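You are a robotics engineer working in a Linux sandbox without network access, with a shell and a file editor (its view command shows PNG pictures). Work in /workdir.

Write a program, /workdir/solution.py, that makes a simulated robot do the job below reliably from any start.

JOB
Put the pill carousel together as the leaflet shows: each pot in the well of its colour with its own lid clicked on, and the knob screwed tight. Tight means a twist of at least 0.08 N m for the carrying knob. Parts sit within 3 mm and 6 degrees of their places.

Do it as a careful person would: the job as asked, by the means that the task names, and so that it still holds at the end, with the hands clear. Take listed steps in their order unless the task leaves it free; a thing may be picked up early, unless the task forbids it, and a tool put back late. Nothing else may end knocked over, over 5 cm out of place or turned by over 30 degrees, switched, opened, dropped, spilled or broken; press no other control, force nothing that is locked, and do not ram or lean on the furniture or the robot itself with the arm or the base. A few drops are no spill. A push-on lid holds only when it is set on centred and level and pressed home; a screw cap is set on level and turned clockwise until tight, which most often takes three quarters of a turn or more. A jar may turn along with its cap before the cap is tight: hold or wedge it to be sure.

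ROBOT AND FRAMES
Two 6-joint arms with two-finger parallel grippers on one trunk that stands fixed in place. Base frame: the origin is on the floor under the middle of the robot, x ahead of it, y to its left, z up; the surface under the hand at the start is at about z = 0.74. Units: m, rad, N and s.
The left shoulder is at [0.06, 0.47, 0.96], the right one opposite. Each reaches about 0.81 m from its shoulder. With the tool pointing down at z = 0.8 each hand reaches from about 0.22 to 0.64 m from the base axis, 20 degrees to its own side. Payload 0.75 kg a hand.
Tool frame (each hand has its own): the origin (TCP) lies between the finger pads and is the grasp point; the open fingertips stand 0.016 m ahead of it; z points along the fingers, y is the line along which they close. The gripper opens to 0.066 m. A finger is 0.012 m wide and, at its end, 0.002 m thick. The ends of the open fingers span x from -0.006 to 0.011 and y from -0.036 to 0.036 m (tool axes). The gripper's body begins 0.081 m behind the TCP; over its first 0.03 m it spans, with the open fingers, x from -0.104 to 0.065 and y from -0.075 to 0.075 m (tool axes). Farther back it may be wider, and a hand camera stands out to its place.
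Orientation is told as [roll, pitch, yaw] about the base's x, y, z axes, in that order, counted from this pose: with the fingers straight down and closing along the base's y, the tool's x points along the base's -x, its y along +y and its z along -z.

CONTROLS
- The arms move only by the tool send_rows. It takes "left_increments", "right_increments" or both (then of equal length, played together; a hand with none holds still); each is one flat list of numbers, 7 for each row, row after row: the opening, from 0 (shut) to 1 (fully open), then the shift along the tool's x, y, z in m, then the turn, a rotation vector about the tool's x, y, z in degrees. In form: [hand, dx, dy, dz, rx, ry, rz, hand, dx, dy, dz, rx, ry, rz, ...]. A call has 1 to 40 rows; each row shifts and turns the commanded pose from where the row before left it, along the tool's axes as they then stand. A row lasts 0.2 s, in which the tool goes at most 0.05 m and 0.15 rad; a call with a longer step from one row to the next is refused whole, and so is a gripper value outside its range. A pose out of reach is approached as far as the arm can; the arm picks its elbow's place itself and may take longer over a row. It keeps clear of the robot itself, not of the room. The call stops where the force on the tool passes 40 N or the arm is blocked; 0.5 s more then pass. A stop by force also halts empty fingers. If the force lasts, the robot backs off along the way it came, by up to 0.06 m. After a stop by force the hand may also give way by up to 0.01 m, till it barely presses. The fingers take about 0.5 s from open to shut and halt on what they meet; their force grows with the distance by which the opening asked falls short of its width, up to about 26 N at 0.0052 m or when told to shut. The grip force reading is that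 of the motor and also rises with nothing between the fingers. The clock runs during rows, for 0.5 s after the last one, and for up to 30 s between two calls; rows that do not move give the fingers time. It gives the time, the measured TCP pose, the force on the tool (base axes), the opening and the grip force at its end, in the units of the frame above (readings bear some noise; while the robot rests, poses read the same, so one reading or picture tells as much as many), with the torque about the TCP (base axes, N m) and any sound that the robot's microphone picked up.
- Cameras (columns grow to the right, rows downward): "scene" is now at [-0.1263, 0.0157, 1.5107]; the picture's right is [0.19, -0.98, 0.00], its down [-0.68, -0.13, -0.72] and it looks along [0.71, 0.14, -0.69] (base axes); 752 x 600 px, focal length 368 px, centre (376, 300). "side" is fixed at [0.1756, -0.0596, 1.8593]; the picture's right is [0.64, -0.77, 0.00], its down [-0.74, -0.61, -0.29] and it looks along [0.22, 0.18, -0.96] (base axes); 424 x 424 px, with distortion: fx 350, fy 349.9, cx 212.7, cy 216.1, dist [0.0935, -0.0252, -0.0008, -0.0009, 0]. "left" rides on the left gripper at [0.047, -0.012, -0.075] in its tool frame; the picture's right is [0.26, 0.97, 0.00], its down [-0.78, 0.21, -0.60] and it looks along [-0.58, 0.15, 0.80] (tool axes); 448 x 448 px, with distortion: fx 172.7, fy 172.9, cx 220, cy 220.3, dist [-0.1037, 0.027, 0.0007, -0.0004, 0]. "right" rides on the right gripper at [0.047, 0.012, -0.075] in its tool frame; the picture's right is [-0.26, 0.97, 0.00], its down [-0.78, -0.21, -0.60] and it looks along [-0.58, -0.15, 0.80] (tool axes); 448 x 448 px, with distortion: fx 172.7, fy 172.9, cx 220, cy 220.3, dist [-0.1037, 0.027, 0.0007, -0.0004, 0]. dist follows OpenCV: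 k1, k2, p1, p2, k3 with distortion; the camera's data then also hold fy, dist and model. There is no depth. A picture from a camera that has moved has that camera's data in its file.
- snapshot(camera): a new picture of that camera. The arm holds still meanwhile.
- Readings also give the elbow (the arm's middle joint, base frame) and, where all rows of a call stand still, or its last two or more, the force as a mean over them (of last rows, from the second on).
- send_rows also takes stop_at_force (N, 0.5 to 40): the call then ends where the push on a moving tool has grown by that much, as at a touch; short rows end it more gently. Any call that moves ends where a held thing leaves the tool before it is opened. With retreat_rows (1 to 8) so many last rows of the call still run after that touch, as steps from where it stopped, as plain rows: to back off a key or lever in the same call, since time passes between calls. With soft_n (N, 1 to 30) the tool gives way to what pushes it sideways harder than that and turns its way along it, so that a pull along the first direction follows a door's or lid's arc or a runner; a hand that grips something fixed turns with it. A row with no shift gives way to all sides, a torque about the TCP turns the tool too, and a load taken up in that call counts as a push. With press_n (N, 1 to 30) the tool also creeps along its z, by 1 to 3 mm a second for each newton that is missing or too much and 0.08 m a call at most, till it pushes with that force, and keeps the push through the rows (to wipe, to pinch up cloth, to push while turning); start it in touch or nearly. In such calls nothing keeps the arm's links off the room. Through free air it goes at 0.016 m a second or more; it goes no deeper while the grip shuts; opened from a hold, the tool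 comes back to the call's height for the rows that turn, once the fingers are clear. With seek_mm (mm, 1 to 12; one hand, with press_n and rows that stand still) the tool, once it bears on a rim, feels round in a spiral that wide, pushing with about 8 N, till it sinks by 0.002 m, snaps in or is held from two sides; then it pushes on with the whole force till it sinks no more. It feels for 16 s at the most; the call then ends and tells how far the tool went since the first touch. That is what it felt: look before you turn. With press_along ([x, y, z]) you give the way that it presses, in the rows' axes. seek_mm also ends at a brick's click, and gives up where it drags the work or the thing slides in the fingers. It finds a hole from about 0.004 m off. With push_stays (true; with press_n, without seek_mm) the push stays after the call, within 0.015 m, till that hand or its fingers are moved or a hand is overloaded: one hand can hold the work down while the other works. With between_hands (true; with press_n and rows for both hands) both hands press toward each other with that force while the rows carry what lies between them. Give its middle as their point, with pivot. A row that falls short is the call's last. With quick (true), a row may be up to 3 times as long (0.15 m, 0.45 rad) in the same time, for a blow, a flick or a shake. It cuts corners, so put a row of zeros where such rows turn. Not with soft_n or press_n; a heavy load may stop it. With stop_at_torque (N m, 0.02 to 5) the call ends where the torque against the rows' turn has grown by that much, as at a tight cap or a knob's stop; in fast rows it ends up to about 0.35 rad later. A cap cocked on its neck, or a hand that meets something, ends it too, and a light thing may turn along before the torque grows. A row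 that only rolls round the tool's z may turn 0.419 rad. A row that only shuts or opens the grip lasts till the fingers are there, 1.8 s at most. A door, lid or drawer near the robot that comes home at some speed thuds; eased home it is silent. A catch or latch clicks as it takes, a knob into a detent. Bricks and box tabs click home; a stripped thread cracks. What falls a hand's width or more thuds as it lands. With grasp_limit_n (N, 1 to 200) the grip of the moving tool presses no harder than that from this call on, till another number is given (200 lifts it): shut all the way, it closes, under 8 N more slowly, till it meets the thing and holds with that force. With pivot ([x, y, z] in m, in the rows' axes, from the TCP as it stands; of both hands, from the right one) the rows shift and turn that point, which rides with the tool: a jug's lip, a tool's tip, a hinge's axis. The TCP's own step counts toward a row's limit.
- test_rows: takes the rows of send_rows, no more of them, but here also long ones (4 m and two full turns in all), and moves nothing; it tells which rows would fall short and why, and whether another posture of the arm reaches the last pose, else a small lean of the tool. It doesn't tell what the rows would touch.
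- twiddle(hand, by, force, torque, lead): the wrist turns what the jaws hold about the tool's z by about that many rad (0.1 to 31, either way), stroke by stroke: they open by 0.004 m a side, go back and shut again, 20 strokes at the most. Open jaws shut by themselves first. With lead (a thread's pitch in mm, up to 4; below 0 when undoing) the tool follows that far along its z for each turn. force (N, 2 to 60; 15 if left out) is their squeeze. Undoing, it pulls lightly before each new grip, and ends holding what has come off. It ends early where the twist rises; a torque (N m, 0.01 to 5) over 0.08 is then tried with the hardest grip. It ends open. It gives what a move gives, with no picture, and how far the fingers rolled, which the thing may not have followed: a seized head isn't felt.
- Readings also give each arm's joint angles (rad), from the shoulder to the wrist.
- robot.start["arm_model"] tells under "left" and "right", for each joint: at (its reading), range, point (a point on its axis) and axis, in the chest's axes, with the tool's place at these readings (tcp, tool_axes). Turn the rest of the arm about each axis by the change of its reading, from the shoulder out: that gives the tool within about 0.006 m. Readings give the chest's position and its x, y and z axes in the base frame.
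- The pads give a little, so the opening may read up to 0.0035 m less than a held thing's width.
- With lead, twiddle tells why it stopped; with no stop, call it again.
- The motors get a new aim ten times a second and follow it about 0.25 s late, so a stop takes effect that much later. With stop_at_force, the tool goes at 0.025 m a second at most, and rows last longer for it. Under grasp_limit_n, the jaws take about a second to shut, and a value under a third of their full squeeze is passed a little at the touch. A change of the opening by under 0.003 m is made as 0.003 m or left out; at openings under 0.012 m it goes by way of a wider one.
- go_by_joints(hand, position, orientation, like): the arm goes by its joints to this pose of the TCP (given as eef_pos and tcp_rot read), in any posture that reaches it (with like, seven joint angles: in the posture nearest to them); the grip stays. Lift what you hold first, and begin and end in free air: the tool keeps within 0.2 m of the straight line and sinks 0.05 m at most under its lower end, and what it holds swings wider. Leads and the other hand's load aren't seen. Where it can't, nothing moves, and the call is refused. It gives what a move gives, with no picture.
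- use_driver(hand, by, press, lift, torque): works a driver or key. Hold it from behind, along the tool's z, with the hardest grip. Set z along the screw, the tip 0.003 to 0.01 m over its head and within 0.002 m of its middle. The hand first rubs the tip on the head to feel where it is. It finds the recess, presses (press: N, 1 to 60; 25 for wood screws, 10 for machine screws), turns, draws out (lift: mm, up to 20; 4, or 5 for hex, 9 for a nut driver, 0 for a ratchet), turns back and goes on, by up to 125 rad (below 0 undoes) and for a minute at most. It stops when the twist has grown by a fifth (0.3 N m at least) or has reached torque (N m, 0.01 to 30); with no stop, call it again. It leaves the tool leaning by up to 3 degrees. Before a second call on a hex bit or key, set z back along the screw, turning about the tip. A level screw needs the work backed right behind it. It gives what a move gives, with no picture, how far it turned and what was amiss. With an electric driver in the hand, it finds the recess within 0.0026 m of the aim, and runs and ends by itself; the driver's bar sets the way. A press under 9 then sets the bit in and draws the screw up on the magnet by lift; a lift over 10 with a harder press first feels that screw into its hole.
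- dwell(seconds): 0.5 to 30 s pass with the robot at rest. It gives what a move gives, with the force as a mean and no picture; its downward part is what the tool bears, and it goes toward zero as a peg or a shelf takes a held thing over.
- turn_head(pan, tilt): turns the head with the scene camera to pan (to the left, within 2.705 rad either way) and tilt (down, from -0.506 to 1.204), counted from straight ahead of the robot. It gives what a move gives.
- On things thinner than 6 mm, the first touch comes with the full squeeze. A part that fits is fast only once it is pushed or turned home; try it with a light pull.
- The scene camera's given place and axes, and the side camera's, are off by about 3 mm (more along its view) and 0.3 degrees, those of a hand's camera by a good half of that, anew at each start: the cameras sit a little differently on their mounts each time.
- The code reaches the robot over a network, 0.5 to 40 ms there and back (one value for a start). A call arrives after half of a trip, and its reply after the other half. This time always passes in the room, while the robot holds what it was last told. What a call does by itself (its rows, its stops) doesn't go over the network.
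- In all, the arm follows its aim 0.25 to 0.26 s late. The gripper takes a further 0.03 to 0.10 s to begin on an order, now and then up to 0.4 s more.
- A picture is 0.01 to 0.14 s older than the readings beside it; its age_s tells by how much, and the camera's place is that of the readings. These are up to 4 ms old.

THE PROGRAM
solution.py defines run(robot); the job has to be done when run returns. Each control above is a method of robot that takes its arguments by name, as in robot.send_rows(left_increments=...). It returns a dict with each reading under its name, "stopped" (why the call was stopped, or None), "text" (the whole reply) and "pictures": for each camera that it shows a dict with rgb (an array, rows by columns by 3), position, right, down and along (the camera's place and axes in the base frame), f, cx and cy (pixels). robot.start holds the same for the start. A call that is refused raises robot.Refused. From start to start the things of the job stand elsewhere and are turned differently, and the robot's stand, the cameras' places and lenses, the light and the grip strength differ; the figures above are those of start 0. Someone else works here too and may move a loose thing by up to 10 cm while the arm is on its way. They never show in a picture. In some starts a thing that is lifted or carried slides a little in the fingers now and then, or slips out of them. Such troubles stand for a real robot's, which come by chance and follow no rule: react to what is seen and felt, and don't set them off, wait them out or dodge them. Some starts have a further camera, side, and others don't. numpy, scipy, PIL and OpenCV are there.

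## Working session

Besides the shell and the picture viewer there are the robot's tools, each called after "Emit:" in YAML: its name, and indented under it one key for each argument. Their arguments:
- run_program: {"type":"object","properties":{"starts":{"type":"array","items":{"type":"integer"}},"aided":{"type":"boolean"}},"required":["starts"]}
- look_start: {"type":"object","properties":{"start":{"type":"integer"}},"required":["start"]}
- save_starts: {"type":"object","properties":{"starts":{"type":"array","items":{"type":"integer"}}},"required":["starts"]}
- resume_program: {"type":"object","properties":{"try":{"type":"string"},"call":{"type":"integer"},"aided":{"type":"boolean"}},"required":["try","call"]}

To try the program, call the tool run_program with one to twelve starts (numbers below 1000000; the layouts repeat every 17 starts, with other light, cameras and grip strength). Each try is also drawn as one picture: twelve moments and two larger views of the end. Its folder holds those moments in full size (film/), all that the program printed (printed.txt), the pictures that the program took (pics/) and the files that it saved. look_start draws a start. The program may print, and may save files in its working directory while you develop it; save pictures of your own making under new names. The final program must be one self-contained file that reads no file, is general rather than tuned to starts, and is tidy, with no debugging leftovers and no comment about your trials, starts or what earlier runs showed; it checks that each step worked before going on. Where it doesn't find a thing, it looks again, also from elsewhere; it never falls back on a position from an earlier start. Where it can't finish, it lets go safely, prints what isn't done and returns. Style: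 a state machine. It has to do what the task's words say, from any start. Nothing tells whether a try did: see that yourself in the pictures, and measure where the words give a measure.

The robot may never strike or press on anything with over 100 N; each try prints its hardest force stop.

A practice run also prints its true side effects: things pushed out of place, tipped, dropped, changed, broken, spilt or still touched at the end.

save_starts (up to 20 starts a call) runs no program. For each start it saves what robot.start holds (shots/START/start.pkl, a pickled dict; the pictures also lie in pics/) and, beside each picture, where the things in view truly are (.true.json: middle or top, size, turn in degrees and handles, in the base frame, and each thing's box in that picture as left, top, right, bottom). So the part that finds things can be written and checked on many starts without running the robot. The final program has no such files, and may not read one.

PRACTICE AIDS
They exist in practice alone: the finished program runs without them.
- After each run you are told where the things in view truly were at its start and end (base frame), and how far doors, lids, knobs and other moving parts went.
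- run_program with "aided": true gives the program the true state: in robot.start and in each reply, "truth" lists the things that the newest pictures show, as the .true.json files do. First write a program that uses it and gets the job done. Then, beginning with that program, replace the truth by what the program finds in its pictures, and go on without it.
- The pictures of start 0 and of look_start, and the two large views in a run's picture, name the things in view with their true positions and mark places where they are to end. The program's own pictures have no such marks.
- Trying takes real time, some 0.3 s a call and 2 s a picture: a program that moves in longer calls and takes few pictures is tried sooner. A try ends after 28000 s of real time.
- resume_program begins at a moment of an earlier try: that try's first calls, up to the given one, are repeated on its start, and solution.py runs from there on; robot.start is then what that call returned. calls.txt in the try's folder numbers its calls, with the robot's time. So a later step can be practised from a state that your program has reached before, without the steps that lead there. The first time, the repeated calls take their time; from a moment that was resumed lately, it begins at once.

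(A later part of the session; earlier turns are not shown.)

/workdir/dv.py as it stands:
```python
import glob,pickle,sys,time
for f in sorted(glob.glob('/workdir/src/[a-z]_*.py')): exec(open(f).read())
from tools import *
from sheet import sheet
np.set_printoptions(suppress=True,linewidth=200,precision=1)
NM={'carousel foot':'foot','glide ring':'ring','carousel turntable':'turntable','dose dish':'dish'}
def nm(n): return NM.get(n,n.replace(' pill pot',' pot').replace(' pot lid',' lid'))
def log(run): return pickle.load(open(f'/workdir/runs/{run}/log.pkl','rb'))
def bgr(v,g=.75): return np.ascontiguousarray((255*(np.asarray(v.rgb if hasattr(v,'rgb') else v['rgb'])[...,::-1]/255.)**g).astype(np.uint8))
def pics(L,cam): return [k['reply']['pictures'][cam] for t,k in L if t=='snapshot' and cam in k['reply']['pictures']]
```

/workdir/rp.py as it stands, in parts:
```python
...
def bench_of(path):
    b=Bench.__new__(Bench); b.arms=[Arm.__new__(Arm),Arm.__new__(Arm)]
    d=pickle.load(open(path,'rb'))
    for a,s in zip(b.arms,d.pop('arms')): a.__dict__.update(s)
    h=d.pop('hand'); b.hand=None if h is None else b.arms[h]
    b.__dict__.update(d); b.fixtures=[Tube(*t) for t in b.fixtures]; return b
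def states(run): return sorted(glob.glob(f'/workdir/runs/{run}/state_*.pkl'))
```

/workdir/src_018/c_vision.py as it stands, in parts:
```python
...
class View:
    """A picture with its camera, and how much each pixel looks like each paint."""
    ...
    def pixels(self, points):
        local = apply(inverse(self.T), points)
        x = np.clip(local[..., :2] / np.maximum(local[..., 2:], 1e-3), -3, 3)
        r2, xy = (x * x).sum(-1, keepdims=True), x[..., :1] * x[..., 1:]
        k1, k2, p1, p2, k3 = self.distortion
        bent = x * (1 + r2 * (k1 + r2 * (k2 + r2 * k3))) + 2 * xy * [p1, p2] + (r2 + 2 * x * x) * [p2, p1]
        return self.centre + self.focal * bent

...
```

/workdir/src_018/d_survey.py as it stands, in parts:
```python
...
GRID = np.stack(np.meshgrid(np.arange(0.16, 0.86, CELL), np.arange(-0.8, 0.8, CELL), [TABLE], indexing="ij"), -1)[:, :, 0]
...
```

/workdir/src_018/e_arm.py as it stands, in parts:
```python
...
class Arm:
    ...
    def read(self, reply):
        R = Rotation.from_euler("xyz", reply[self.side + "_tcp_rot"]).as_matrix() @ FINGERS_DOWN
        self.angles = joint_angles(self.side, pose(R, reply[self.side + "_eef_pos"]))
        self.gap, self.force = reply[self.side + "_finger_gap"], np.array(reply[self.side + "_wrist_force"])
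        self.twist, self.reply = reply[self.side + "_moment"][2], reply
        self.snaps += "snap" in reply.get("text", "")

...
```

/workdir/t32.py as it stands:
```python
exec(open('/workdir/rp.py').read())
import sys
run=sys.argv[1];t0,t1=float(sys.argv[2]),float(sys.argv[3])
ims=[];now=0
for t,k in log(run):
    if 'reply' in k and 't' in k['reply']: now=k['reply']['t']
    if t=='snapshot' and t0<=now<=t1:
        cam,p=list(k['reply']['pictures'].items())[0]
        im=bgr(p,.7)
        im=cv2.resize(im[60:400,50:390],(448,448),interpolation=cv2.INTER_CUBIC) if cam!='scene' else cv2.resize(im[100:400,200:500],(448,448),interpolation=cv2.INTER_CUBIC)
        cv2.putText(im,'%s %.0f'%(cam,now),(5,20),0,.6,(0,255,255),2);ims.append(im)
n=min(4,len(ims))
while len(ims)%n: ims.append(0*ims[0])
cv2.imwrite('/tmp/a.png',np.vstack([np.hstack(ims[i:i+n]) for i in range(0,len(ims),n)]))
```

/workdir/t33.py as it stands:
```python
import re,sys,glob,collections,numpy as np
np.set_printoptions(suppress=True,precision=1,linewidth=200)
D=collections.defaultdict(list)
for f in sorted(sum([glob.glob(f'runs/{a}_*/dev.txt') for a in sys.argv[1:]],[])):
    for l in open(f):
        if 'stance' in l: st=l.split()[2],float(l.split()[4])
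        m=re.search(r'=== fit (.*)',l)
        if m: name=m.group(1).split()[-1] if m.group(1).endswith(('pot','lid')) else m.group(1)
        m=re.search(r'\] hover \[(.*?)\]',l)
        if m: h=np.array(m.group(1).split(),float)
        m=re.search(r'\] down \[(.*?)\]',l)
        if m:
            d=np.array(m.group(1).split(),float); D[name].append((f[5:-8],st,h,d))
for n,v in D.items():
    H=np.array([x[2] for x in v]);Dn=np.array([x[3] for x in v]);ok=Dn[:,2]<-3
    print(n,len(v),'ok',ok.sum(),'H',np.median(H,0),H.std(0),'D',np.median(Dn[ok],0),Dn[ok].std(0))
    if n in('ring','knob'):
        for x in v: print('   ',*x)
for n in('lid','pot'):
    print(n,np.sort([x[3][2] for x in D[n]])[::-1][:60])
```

```bash
cd /workdir; cat >> t33.py <<'E'
print()
S=collections.defaultdict(list)
for n in('ring','turntable','long column','dish','short column','knob'):
    for f,st,h,d in D[n]: S[f].append('%s%s %s'%(n[0],st[0][0].upper(),'(%.1f %.1f)'%tuple(d[:2]) if d[2]<-1.5 else 'X'))
for f in S: print(f,*S[f])
E
python3 t33.py 018 | grep -v "^   "| cut -c1-220; grep -A32 "sought \[ 1.19" runs/018_start40/dev.txt | cut -c1-160; grep -h "pressed" runs/018_*/dev.txt | awk '{print $3,$4}' | sort | uniq -c; grep -h -B1 "pressed" runs/018_start{23,19}/dev.txt | grep -v ">>" | cut -c1-110 | head -12
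```

```text
ring 14 ok 10 H [-0.9  0.3  3.7] [0.5 0.5 1. ] D [-0.9  0.4 -8.9] [0.6 0.7 1.1]
turntable 14 ok 10 H [-0.9 -0.   2.9] [0.5 0.4 0.7] D [-0.6  0.5 -9. ] [0.4 0.6 0.8]
pot 84 ok 84 H [-1.   0.   3.4] [0.7 0.6 1.2] D [-0.2  0.3 -7.7] [0.6 0.8 0.8]
lid 84 ok 75 H [-1.   0.1  3.3] [0.5 0.5 1. ] D [-0.3 -0.2 -7.1] [0.7 0.7 0.7]
long column 12 ok 10 H [-1.1 -0.1  3.3] [0.6 0.4 1. ] D [-0.6  0.1 -8.8] [0.7 0.4 1.4]
dish 11 ok 10 H [-1.2 -0.1  3.2] [0.4 0.4 1. ] D [-0.3  0.3 -8.5] [0.5 0.5 0.7]
short column 11 ok 10 H [-0.9  0.1  3.7] [0.2 0.6 0.8] D [-0.5  0.3 -9.7] [0.5 0.5 0.9]
knob 12 ok 8 H [-1.1 -0.   4.4] [0.9 0.4 0.7] D [-0.   0.4 -3.8] [0.4 0.5 0.3]
lid [-1.3 -2.1 -2.3 -2.5 -2.5 -2.6 -2.7 -2.9 -3.  -3.4 -5.5 -6.5 -6.6 -6.6 -6.6 -6.6 -6.6 -6.7 -6.7 -6.7 -6.7 -6.7 -6.7 -6.8 -6.8 -6.8 -6.8 -6.8 -6.9 -6.9 -6.9 -6.9 -7.  -7.  -7.  -7.  -7.  -7.  -7.
 -7.  -7.  -7.  -7.  -7.1 -7.1 -7.1 -7.1 -7.1 -7.1 -7.2 -7.2 -7.2 -7.3 -7.3 -7.3 -7.3 -7.3 -7.3 -7.3 -7.4]
pot [-3.6 -4.5 -5.2 -5.7 -6.3 -6.4 -6.4 -7.  -7.1 -7.1 -7.1 -7.1 -7.2 -7.2 -7.2 -7.2 -7.3 -7.3 -7.3 -7.3 -7.4 -7.4 -7.4 -7.4 -7.4 -7.4 -7.4 -7.5 -7.5 -7.5 -7.5 -7.5 -7.5 -7.5 -7.6 -7.6 -7.6 -7.6 -7.6
 -7.6 -7.7 -7.7 -7.7 -7.7 -7.7 -7.7 -7.7 -7.7 -7.8 -7.8 -7.8 -7.8 -7.8 -7.8 -7.8 -7.8 -7.8 -7.8 -7.9 -7.9]

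018_start18 rL (-0.9 1.0) tL (-0.0 0.9) lL (-0.7 0.2) dL (0.3 0.6) sL (-0.5 1.1) kL (0.6 0.8)
018_start19 rL (-1.1 0.6) tL (-0.6 0.9) lL (-1.1 0.5) dL (-0.7 0.4) sL (0.1 0.4) kL (-0.5 0.9)
018_start23 rL (0.3 0.6) tL (0.1 0.9) lL (-0.2 0.1) dL (0.4 0.4) sL (0.1 1.5) kL (0.7 0.8)
018_start24 rL (-0.4 0.6) tL (-0.5 0.6) lL (0.3 0.1) dL (0.3 0.3) sL (-0.4 -0.1) kL (0.4 0.9)
018_start25 rL (-1.1 -0.1) tL (-1.2 0.3)
018_start29 rL X tL (-0.6 1.9) lL (-0.6 0.7) dL (-0.2 0.7) sL (-1.2 0.4) kR (-0.6 0.2)
018_start31 rL (-1.4 -0.1) tL (-0.7 -0.1) lL (-0.2 -0.8) dL (-0.6 0.0) sL (-0.4 -0.1) kL (-0.2 -0.0)
018_start33 rL X tL (-1.0 0.1) lL (-0.5 -0.1) dL (-0.4 -0.3) sL (-0.8 0.2) kL (0.4 -0.5)
018_start34 rL (-1.6 0.0) tL (-0.9 0.4) lL (-0.9 -0.1) dL (-0.8 0.2) sL (-1.1 0.1) kL (-0.1 0.6)
018_start37 rR (-0.8 0.2) tL (-0.6 -0.2) lR (-1.5 -0.2) dL (-0.5 -0.3) sL (-1.5 -0.2) kL (0.1 0.2)
018_start38 rR (0.1 -0.6) tL X tL X lL X dL X sL (0.1 0.8) kL X
018_start40 rL X rL X rL (-0.1 1.9) tL X tL X lL X lL (1.0 0.9) dL (0.4 1.7) sL X kL X kL X
[987.5] sought [ 1.19  1.66 -3.97]  T[0.473, 0.103, 0.806]/0/85.0
[987.5] === start_screwing knob
[987.5] === screw knob
[991.1] rolled 2.75 0.0 0.0339 free 32.8
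[991.1] === regrip knob
[995.9] knob q 0.65 [  8.4  -14.15 111.09] T[0.474, 0.103, 0.778]/0/-173.0
[999.1] === screw knob
[1002.2] rolled -2.15 -0.03 0.0341 free -47.3
[1005.4] rolled -1.58 0.16 0.0341 free -47.9
[1006.5] rolled -1.53 0.23 0.0341 free -48.5
[1007.6] rolled -1.48 0.19 0.0341 free -48.5
[1008.7] rolled -1.41 0.08 0.0341 free -48.6
[1011.9]    >> send_rows stopped in row 9 (left hand): the torque grew by the amount asked; the commanded pose is now the measured one ['stopped in row 9 (left 
[1012.6] rolled -0.88 0.02 0.0341 free -48.7
[1013.8] tight 0.27 [  0.     0.   110.71]
[1013.8] === release knob
[1016.4]    >> send_rows None ['heard: thud']
[1016.4] === check knob
[1016.4] locate foot q 0.72 [ -6.76  14.59  -0.05  -2.62   1.71 -11.13] z 0.7381
[1016.4] seated knob q 0.00 [0. 0. 0. 0. 0. 0.]  T[0.474, 0.104, 0.778]/0/-174.0
[1019.7] locate foot q 0.61 [-1.19 -0.05 -0.63 -2.05  2.41  1.56] z 0.7376
[1019.7] seated knob q 0.00 [0. 0. 0. 0. 0. 0.]  T[0.474, 0.104, 0.778]/0/-174.0
[1019.7] !! Setback the knob is not at its place
[1019.7] === recover knob
[1022.3] === start knob
[1023.8] === survey knob
[1029.1] carousel from the head 0.96 [-1.48  0.31 -0.   -0.    0.    0.39]
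[1029.1]   new place foot [-1.48  0.31 -0.   -0.    0.    0.39]
[1032.1] === search knob
[1032.1] missing ['knob']
[1037.8] locate foot q 0.79 [ 1.8  -0.4  -0.3  -1.78  3.73  0.61] z 0.7379
[1037.8] seated knob q 0.00 [0. 0. 0. 0. 0. 0.]  T[0.474, 0.104, 0.778]/0/-174.0
[1077.8] !! Setback not found: knob
      1 11 0
     83 11 1
      1 14 1
[440.8] pressed 11 1 [436.25  45.65 790.45] [ 4.5  7.  12.3] 0.048
--
[495.5] pressed 11 1 [436.21  45.54 790.99] [ 9.3 11.3 15.8] 0.0477
--
[534.0] pressed 11 1 [437.39  45.62 790.77] [ 8.9 11.9 15.4] 0.0479
--
[561.8] pressed 11 1 [437.5   45.18 790.46] [ 9.2 10.  15. ] 0.0476
--
[594.0] pressed 11 1 [437.08  45.35 790.47] [10.4 14.1 15.3] 0.0477
--
[631.1] pressed 11 1 [438.57  45.01 790.97] [ 6.4  8.7 14.2] 0.0477
--
```

```bash
cd /workdir; python3 t32.py 018_start40 160 235; cp /tmp/a.png /tmp/b.png; python3 t32.py 018_start40 875 1020; python3 - <<'E'
exec(open('/workdir/rp.py').read())
b=bench_of(states('018_start25')[0]);L=log('018_start25')
v=View(pics(L,'scene')[1]);v.T=b.head_error@v.T;im=bgr(v)
c=cv2.findContours(np.uint8(b.table),cv2.RETR_EXTERNAL,cv2.CHAIN_APPROX_NONE)[0][0][:,0]
for x,y in v.pixels(GRID[c[:,1],c[:,0]]): cv2.circle(im,(int(x),int(y)),0,(0,255,0),-1)
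x,y=v.pixels(np.array([.29,.025,.74]));cv2.circle(im,(int(x),int(y)),3,(0,0,255),-1)
cv2.imwrite('/tmp/c.png',cv2.resize(im[100:450],None,fx=1.6,fy=1.6,interpolation=cv2.INTER_CUBIC))
E
```

```text
(no output)
```

View /tmp/a.png

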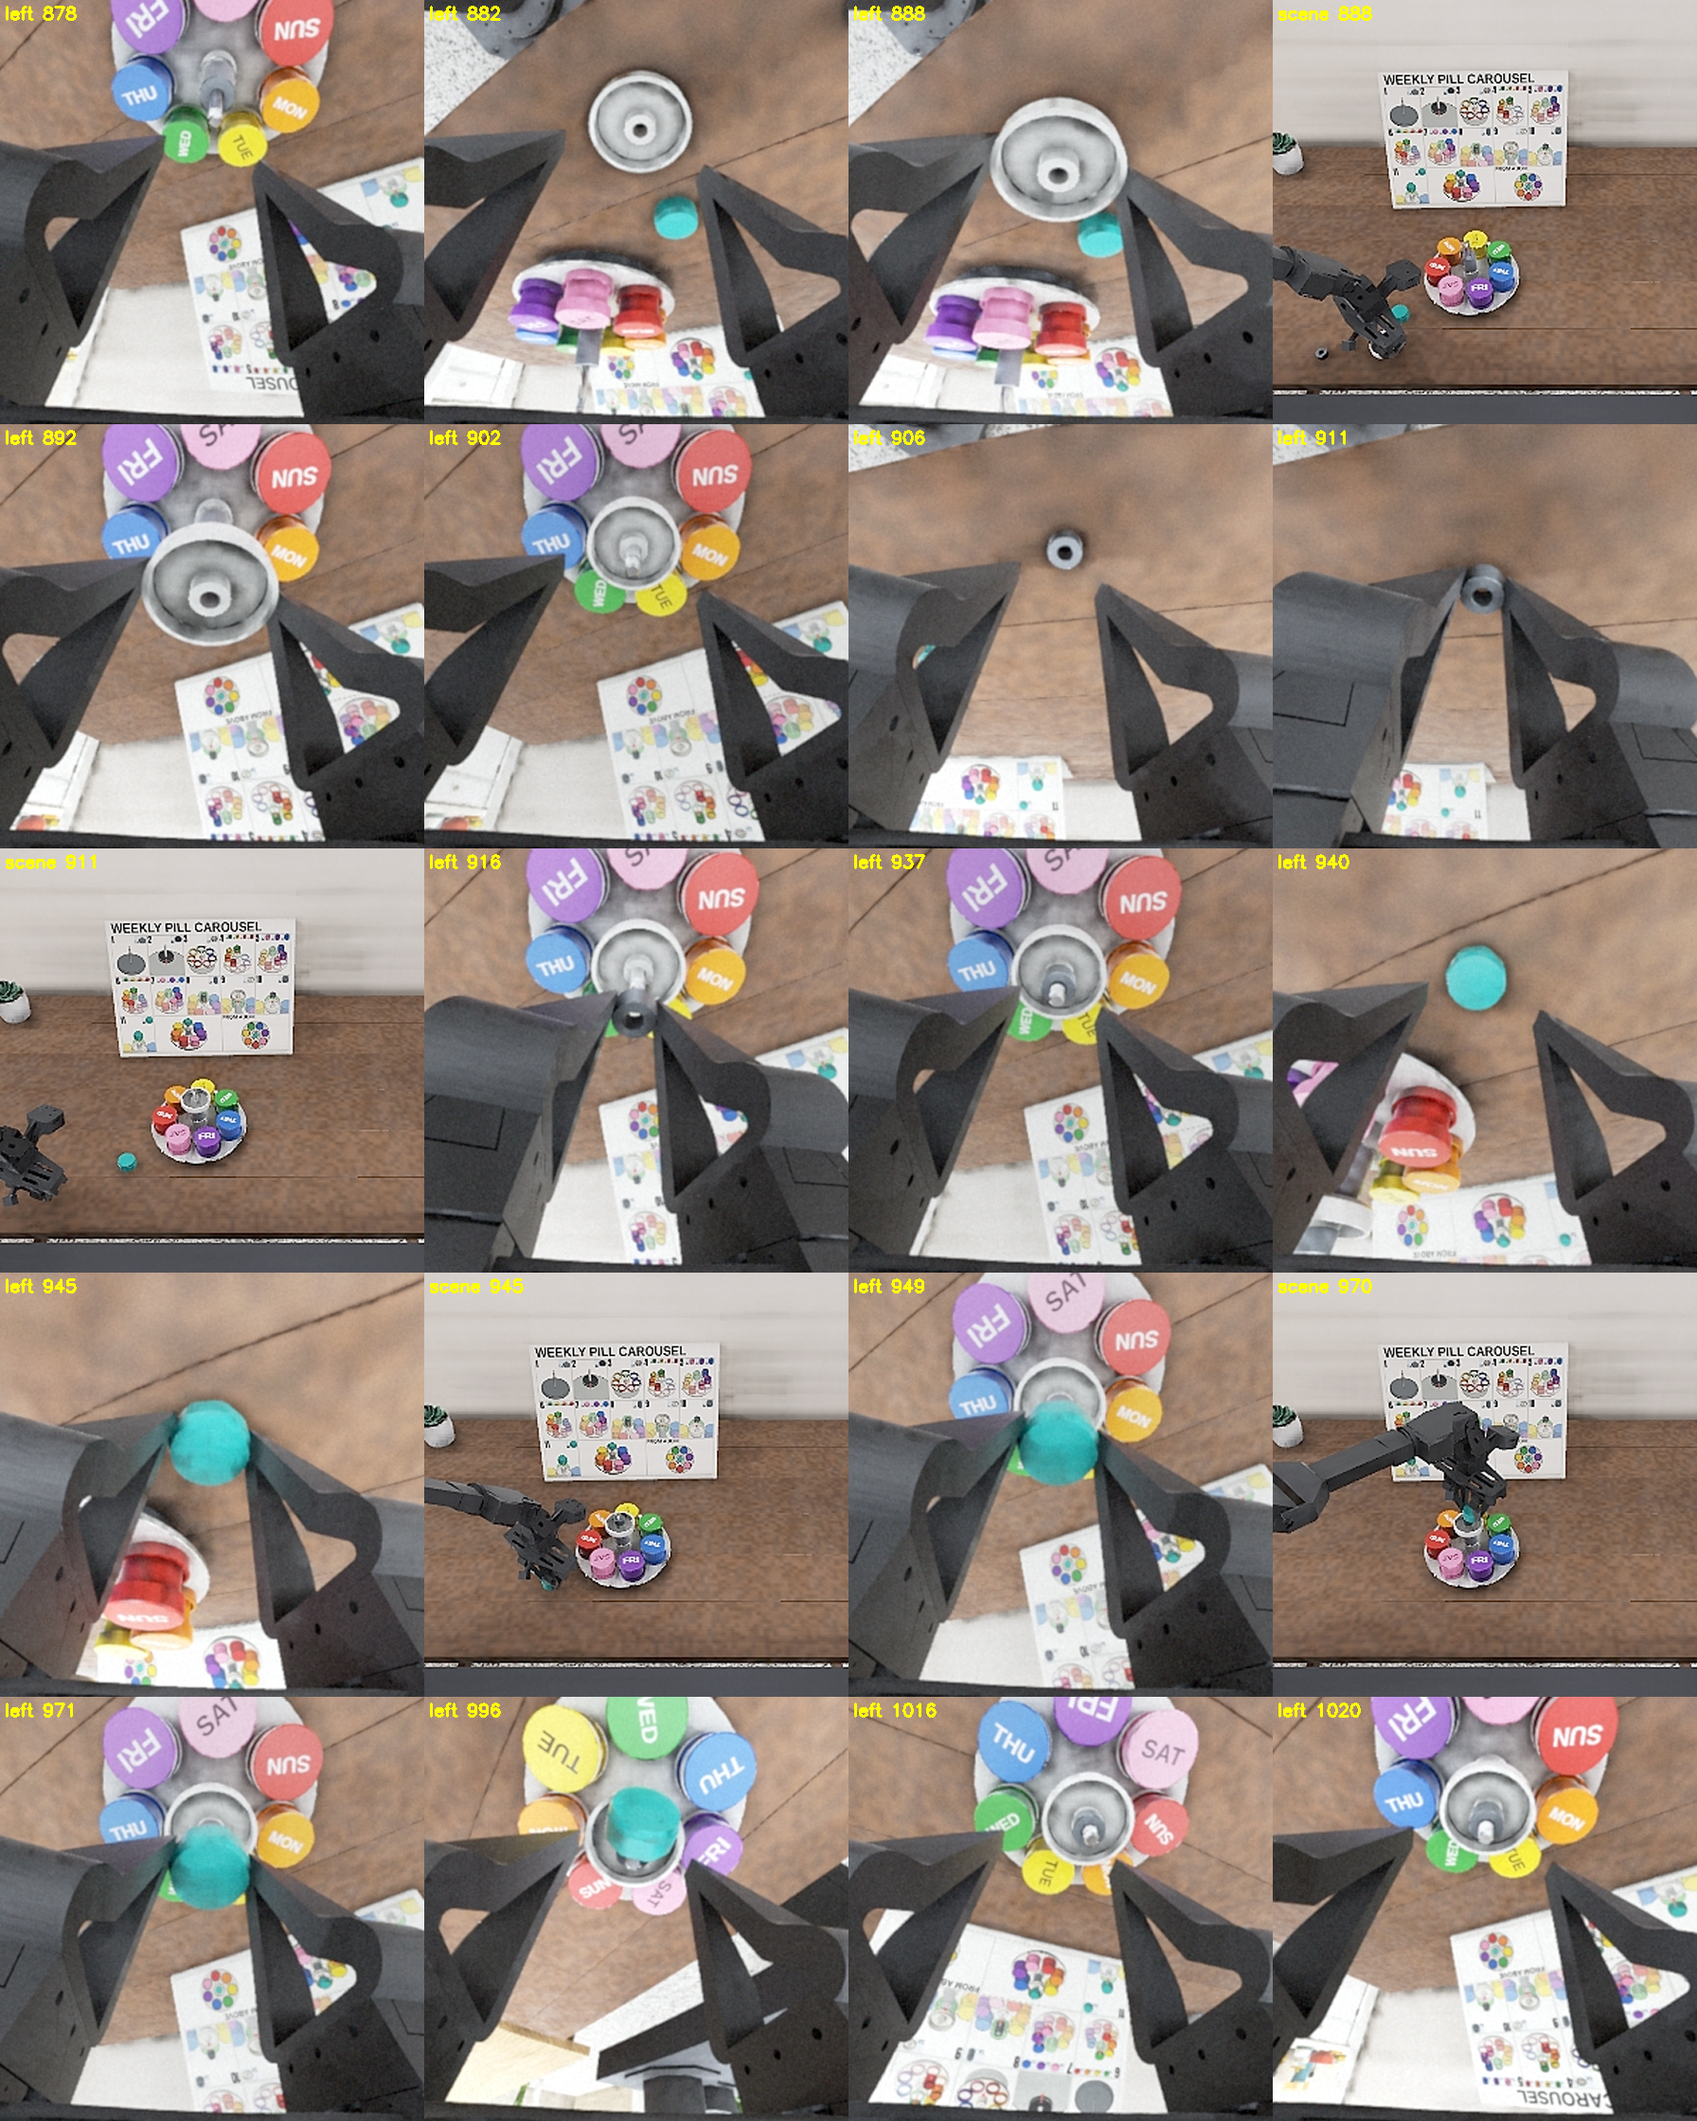

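View /tmp/c.png

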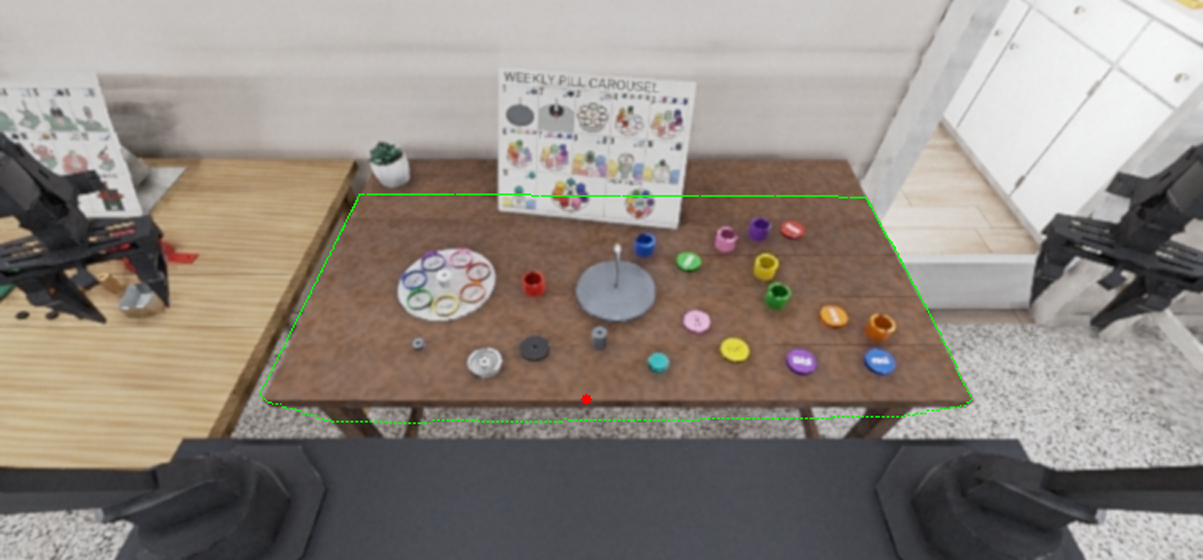

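```bash
cd /workdir && wc -l src/*.py && cat build.sh && cat src/a_base.py src/b_parts.py
```

```text
   97 src/a_base.py
   63 src/b_parts.py
  226 src/c_vision.py
  125 src/d_survey.py
   61 src/dev.py
  200 src/e_arm.py
   65 src/f_calib.py
   72 src/g_room.py
  211 src/h_bench.py
  388 src/i_hands.py
  272 src/j_job.py
  126 src/vis0.py
 1906 total
#!/bin/bash
# build.sh            -> final solution.py ; build.sh exp/x.py -> dev build
cd /workdir
python3 - "$@" <<'PY'
import sys,glob
parts=[open(f).read().strip('\n') for f in sorted(glob.glob('src/[a-z]_*.py'))]
if len(sys.argv)>1: parts+=[open('src/dev.py').read()]+[open(f).read() for f in sys.argv[1:]]
open('solution.py','w').write('\n\n\n'.join(parts)+'\n')
PY
python3 -m py_compile solution.py && wc -l solution.py
import itertools
from collections import namedtuple

import cv2
import numpy as np
from scipy.optimize import least_squares
from scipy.spatial.transform import Rotation

# ---------------------------------------------------------------- geometry

UP = np.array([0.0, 0.0, 1.0])
FINGERS_DOWN = np.diag([-1.0, 1.0, -1.0])


def turn(vector):
    return Rotation.from_rotvec(vector).as_matrix()


def turn_vector(R):
    return Rotation.from_matrix(R).as_rotvec()


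def about_y(a):
    c, s = np.cos(a), np.sin(a)
    return np.array([[c, 0, s], [0, 1, 0], [-s, 0, c]])


def about_z(a):
    c, s = np.cos(a), np.sin(a)
    return np.array([[c, -s, 0], [s, c, 0], [0, 0, 1]])


def pose(R=np.eye(3), p=(0, 0, 0)):
    T = np.eye(4)
    T[:3, :3], T[:3, 3] = R, p
    return T


def inverse(T):
    return pose(T[:3, :3].T, -T[:3, :3].T @ T[:3, 3])


def apply(T, points):
    return np.asarray(points) @ T[:3, :3].T + T[:3, 3]


def shifted(T, by):
    return pose(T[:3, :3], T[:3, 3] + by)


def between(A, B, share):
    R = turn(share * turn_vector(B[:3, :3] @ A[:3, :3].T)) @ A[:3, :3]
    return pose(R, A[:3, 3] + share * (B[:3, 3] - A[:3, 3]))


def swung(T, centre, angle):
    """T turned about the upright axis through centre."""
    c = np.array([centre[0], centre[1], 0.0])
    return pose(about_z(angle), c) @ pose(p=-c) @ T


def length(v):
    return np.linalg.norm(v, axis=-1)


def bearing(v):
    return np.arctan2(v[1], v[0])


def heading(angle):
    return np.stack([np.cos(angle), np.sin(angle), np.zeros_like(angle)], -1)


def wrapped(angle):
    return (angle + np.pi) % (2 * np.pi) - np.pi


def slant(T):
    """The angle between a pose's z and the vertical."""
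    return np.arccos(np.clip(T[2, 2], -1, 1))


def aimed(yaw, lean):
    """Tool axes: fingers down, their tips leaning forward toward yaw."""
    return about_z(yaw) @ about_y(-lean) @ FINGERS_DOWN


class Setback(Exception):
    """A step did not work out; it may be tried again."""


class Stopped(Setback):
    """The robot cut a move short."""


class Moved(Setback):
    """A part was found a little away from the place that the plan was made for."""
# ---------------------------------------------------------------- the kit

TABLE = 0.74
Tube = namedtuple("Tube", "paint r z0 z1 bore x y", defaults=(0.0, 0.0, 0.0))
Part = namedtuple("Part", "paint r height grip_r grip_z")  # grip_z: how high above its base the fingertips stay

COLOURS = ("green", "yellow", "orange", "red", "pink", "purple", "blue")  # the leaflet's order, anticlockwise
WELL_STEP = 2 * np.pi / len(COLOURS)
WELL_CIRCLE, WELL_RIM, PLATE, LID_SEAT = 0.067, 0.0128, 0.0045, 0.0262
FOOT_RIM, HUB, BORE, SPINDLE, SPINDLE_TIP, THREAD, PITCH = 0.0117, 0.015, 0.0046, 0.004, 0.131, 0.012, 0.00125

PARTS = {  # in the leaflet's order
    "foot": Part("steel", 0.08, 0.016, SPINDLE, 0.075),
    "ring": Part("black", 0.0275, 0.008, 0.0275, 0.001),
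    "turntable": Part("white", 0.098, 0.028, HUB, 0.01),
    **{c + " pot": Part(c, 0.021, 0.0333, 0.0208, 0.018) for c in COLOURS},
    **{c + " lid": Part(c, 0.0245, 0.0115, 0.0245, 0.0035) for c in COLOURS},
    "long column": Part("steel", 0.0129, 0.04, 0.0129, 0.022),
    "dish": Part("white", 0.029, 0.014, 0.029, 0.003),
    "short column": Part("steel", 0.0099, 0.012, 0.0099, 0.0028),
    "knob": Part("teal", 0.0173, 0.0165, 0.0173, 0.003),
}
WELL = Part("white", 0.0255, WELL_RIM - PLATE, 0.0255, 0.003)  # an empty well, as a handle on the turntable
STACK = ("foot", "ring", "turntable", "long column", "dish", "short column", "knob")


def well(colour):
    """A well's middle on the turntable's plate."""
    return WELL_CIRCLE * heading(WELL_STEP * COLOURS.index(colour)) + PLATE * UP


def seat(name):
    """Where a part's base belongs, in the frame of the foot turned along with the turntable."""
    if name in STACK:
        return sum(PARTS[under].height for under in STACK[:STACK.index(name)]) * UP
    return seat("turntable") + well(PARTS[name].paint) + name.endswith("lid") * LID_SEAT * UP


def shape(name, loose=True):
    """A part as tubes along z, standing on its origin. Walls that mirror their surroundings have no paint to go by."""
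    paint, r, height = PARTS[name][:3]
    hole = [Tube("hole", BORE, height, height + 1e-4)] if loose and name in STACK[1:-1] else []
    if name == "foot":
        return [Tube(paint, r, 0, FOOT_RIM), Tube("mirror", SPINDLE, FOOT_RIM, SPINDLE_TIP - THREAD),
                Tube("thread", SPINDLE, SPINDLE_TIP - THREAD, SPINDLE_TIP)]
    if name == "ring":
        return [Tube("mirror", r, 0, height - 0.001), Tube(paint, r, height - 0.001, height), *hole]
    if name == "turntable":
        rims = [Tube(c, 0.0255, PLATE, WELL_RIM, 0.0219, *well(c)[:2]) for c in COLOURS]
        return [Tube(paint, r, 0, PLATE), Tube(paint, HUB, PLATE, height), *rims, *hole]
    return [Tube(paint, r, 0, height), *hole]


def moved(tubes, by):
    return [t._replace(x=t.x + by[0], y=t.y + by[1], z0=t.z0 + by[2], z1=t.z1 + by[2]) for t in tubes]


def placed(tubes, T):
    """Tubes set upright at the pose T."""
    spots = apply(T, [(t.x, t.y, 0) for t in tubes])
    return [t._replace(x=x, y=y, z0=t.z0 + T[2, 3], z1=t.z1 + T[2, 3]) for t, (x, y, _) in zip(tubes, spots)]
```

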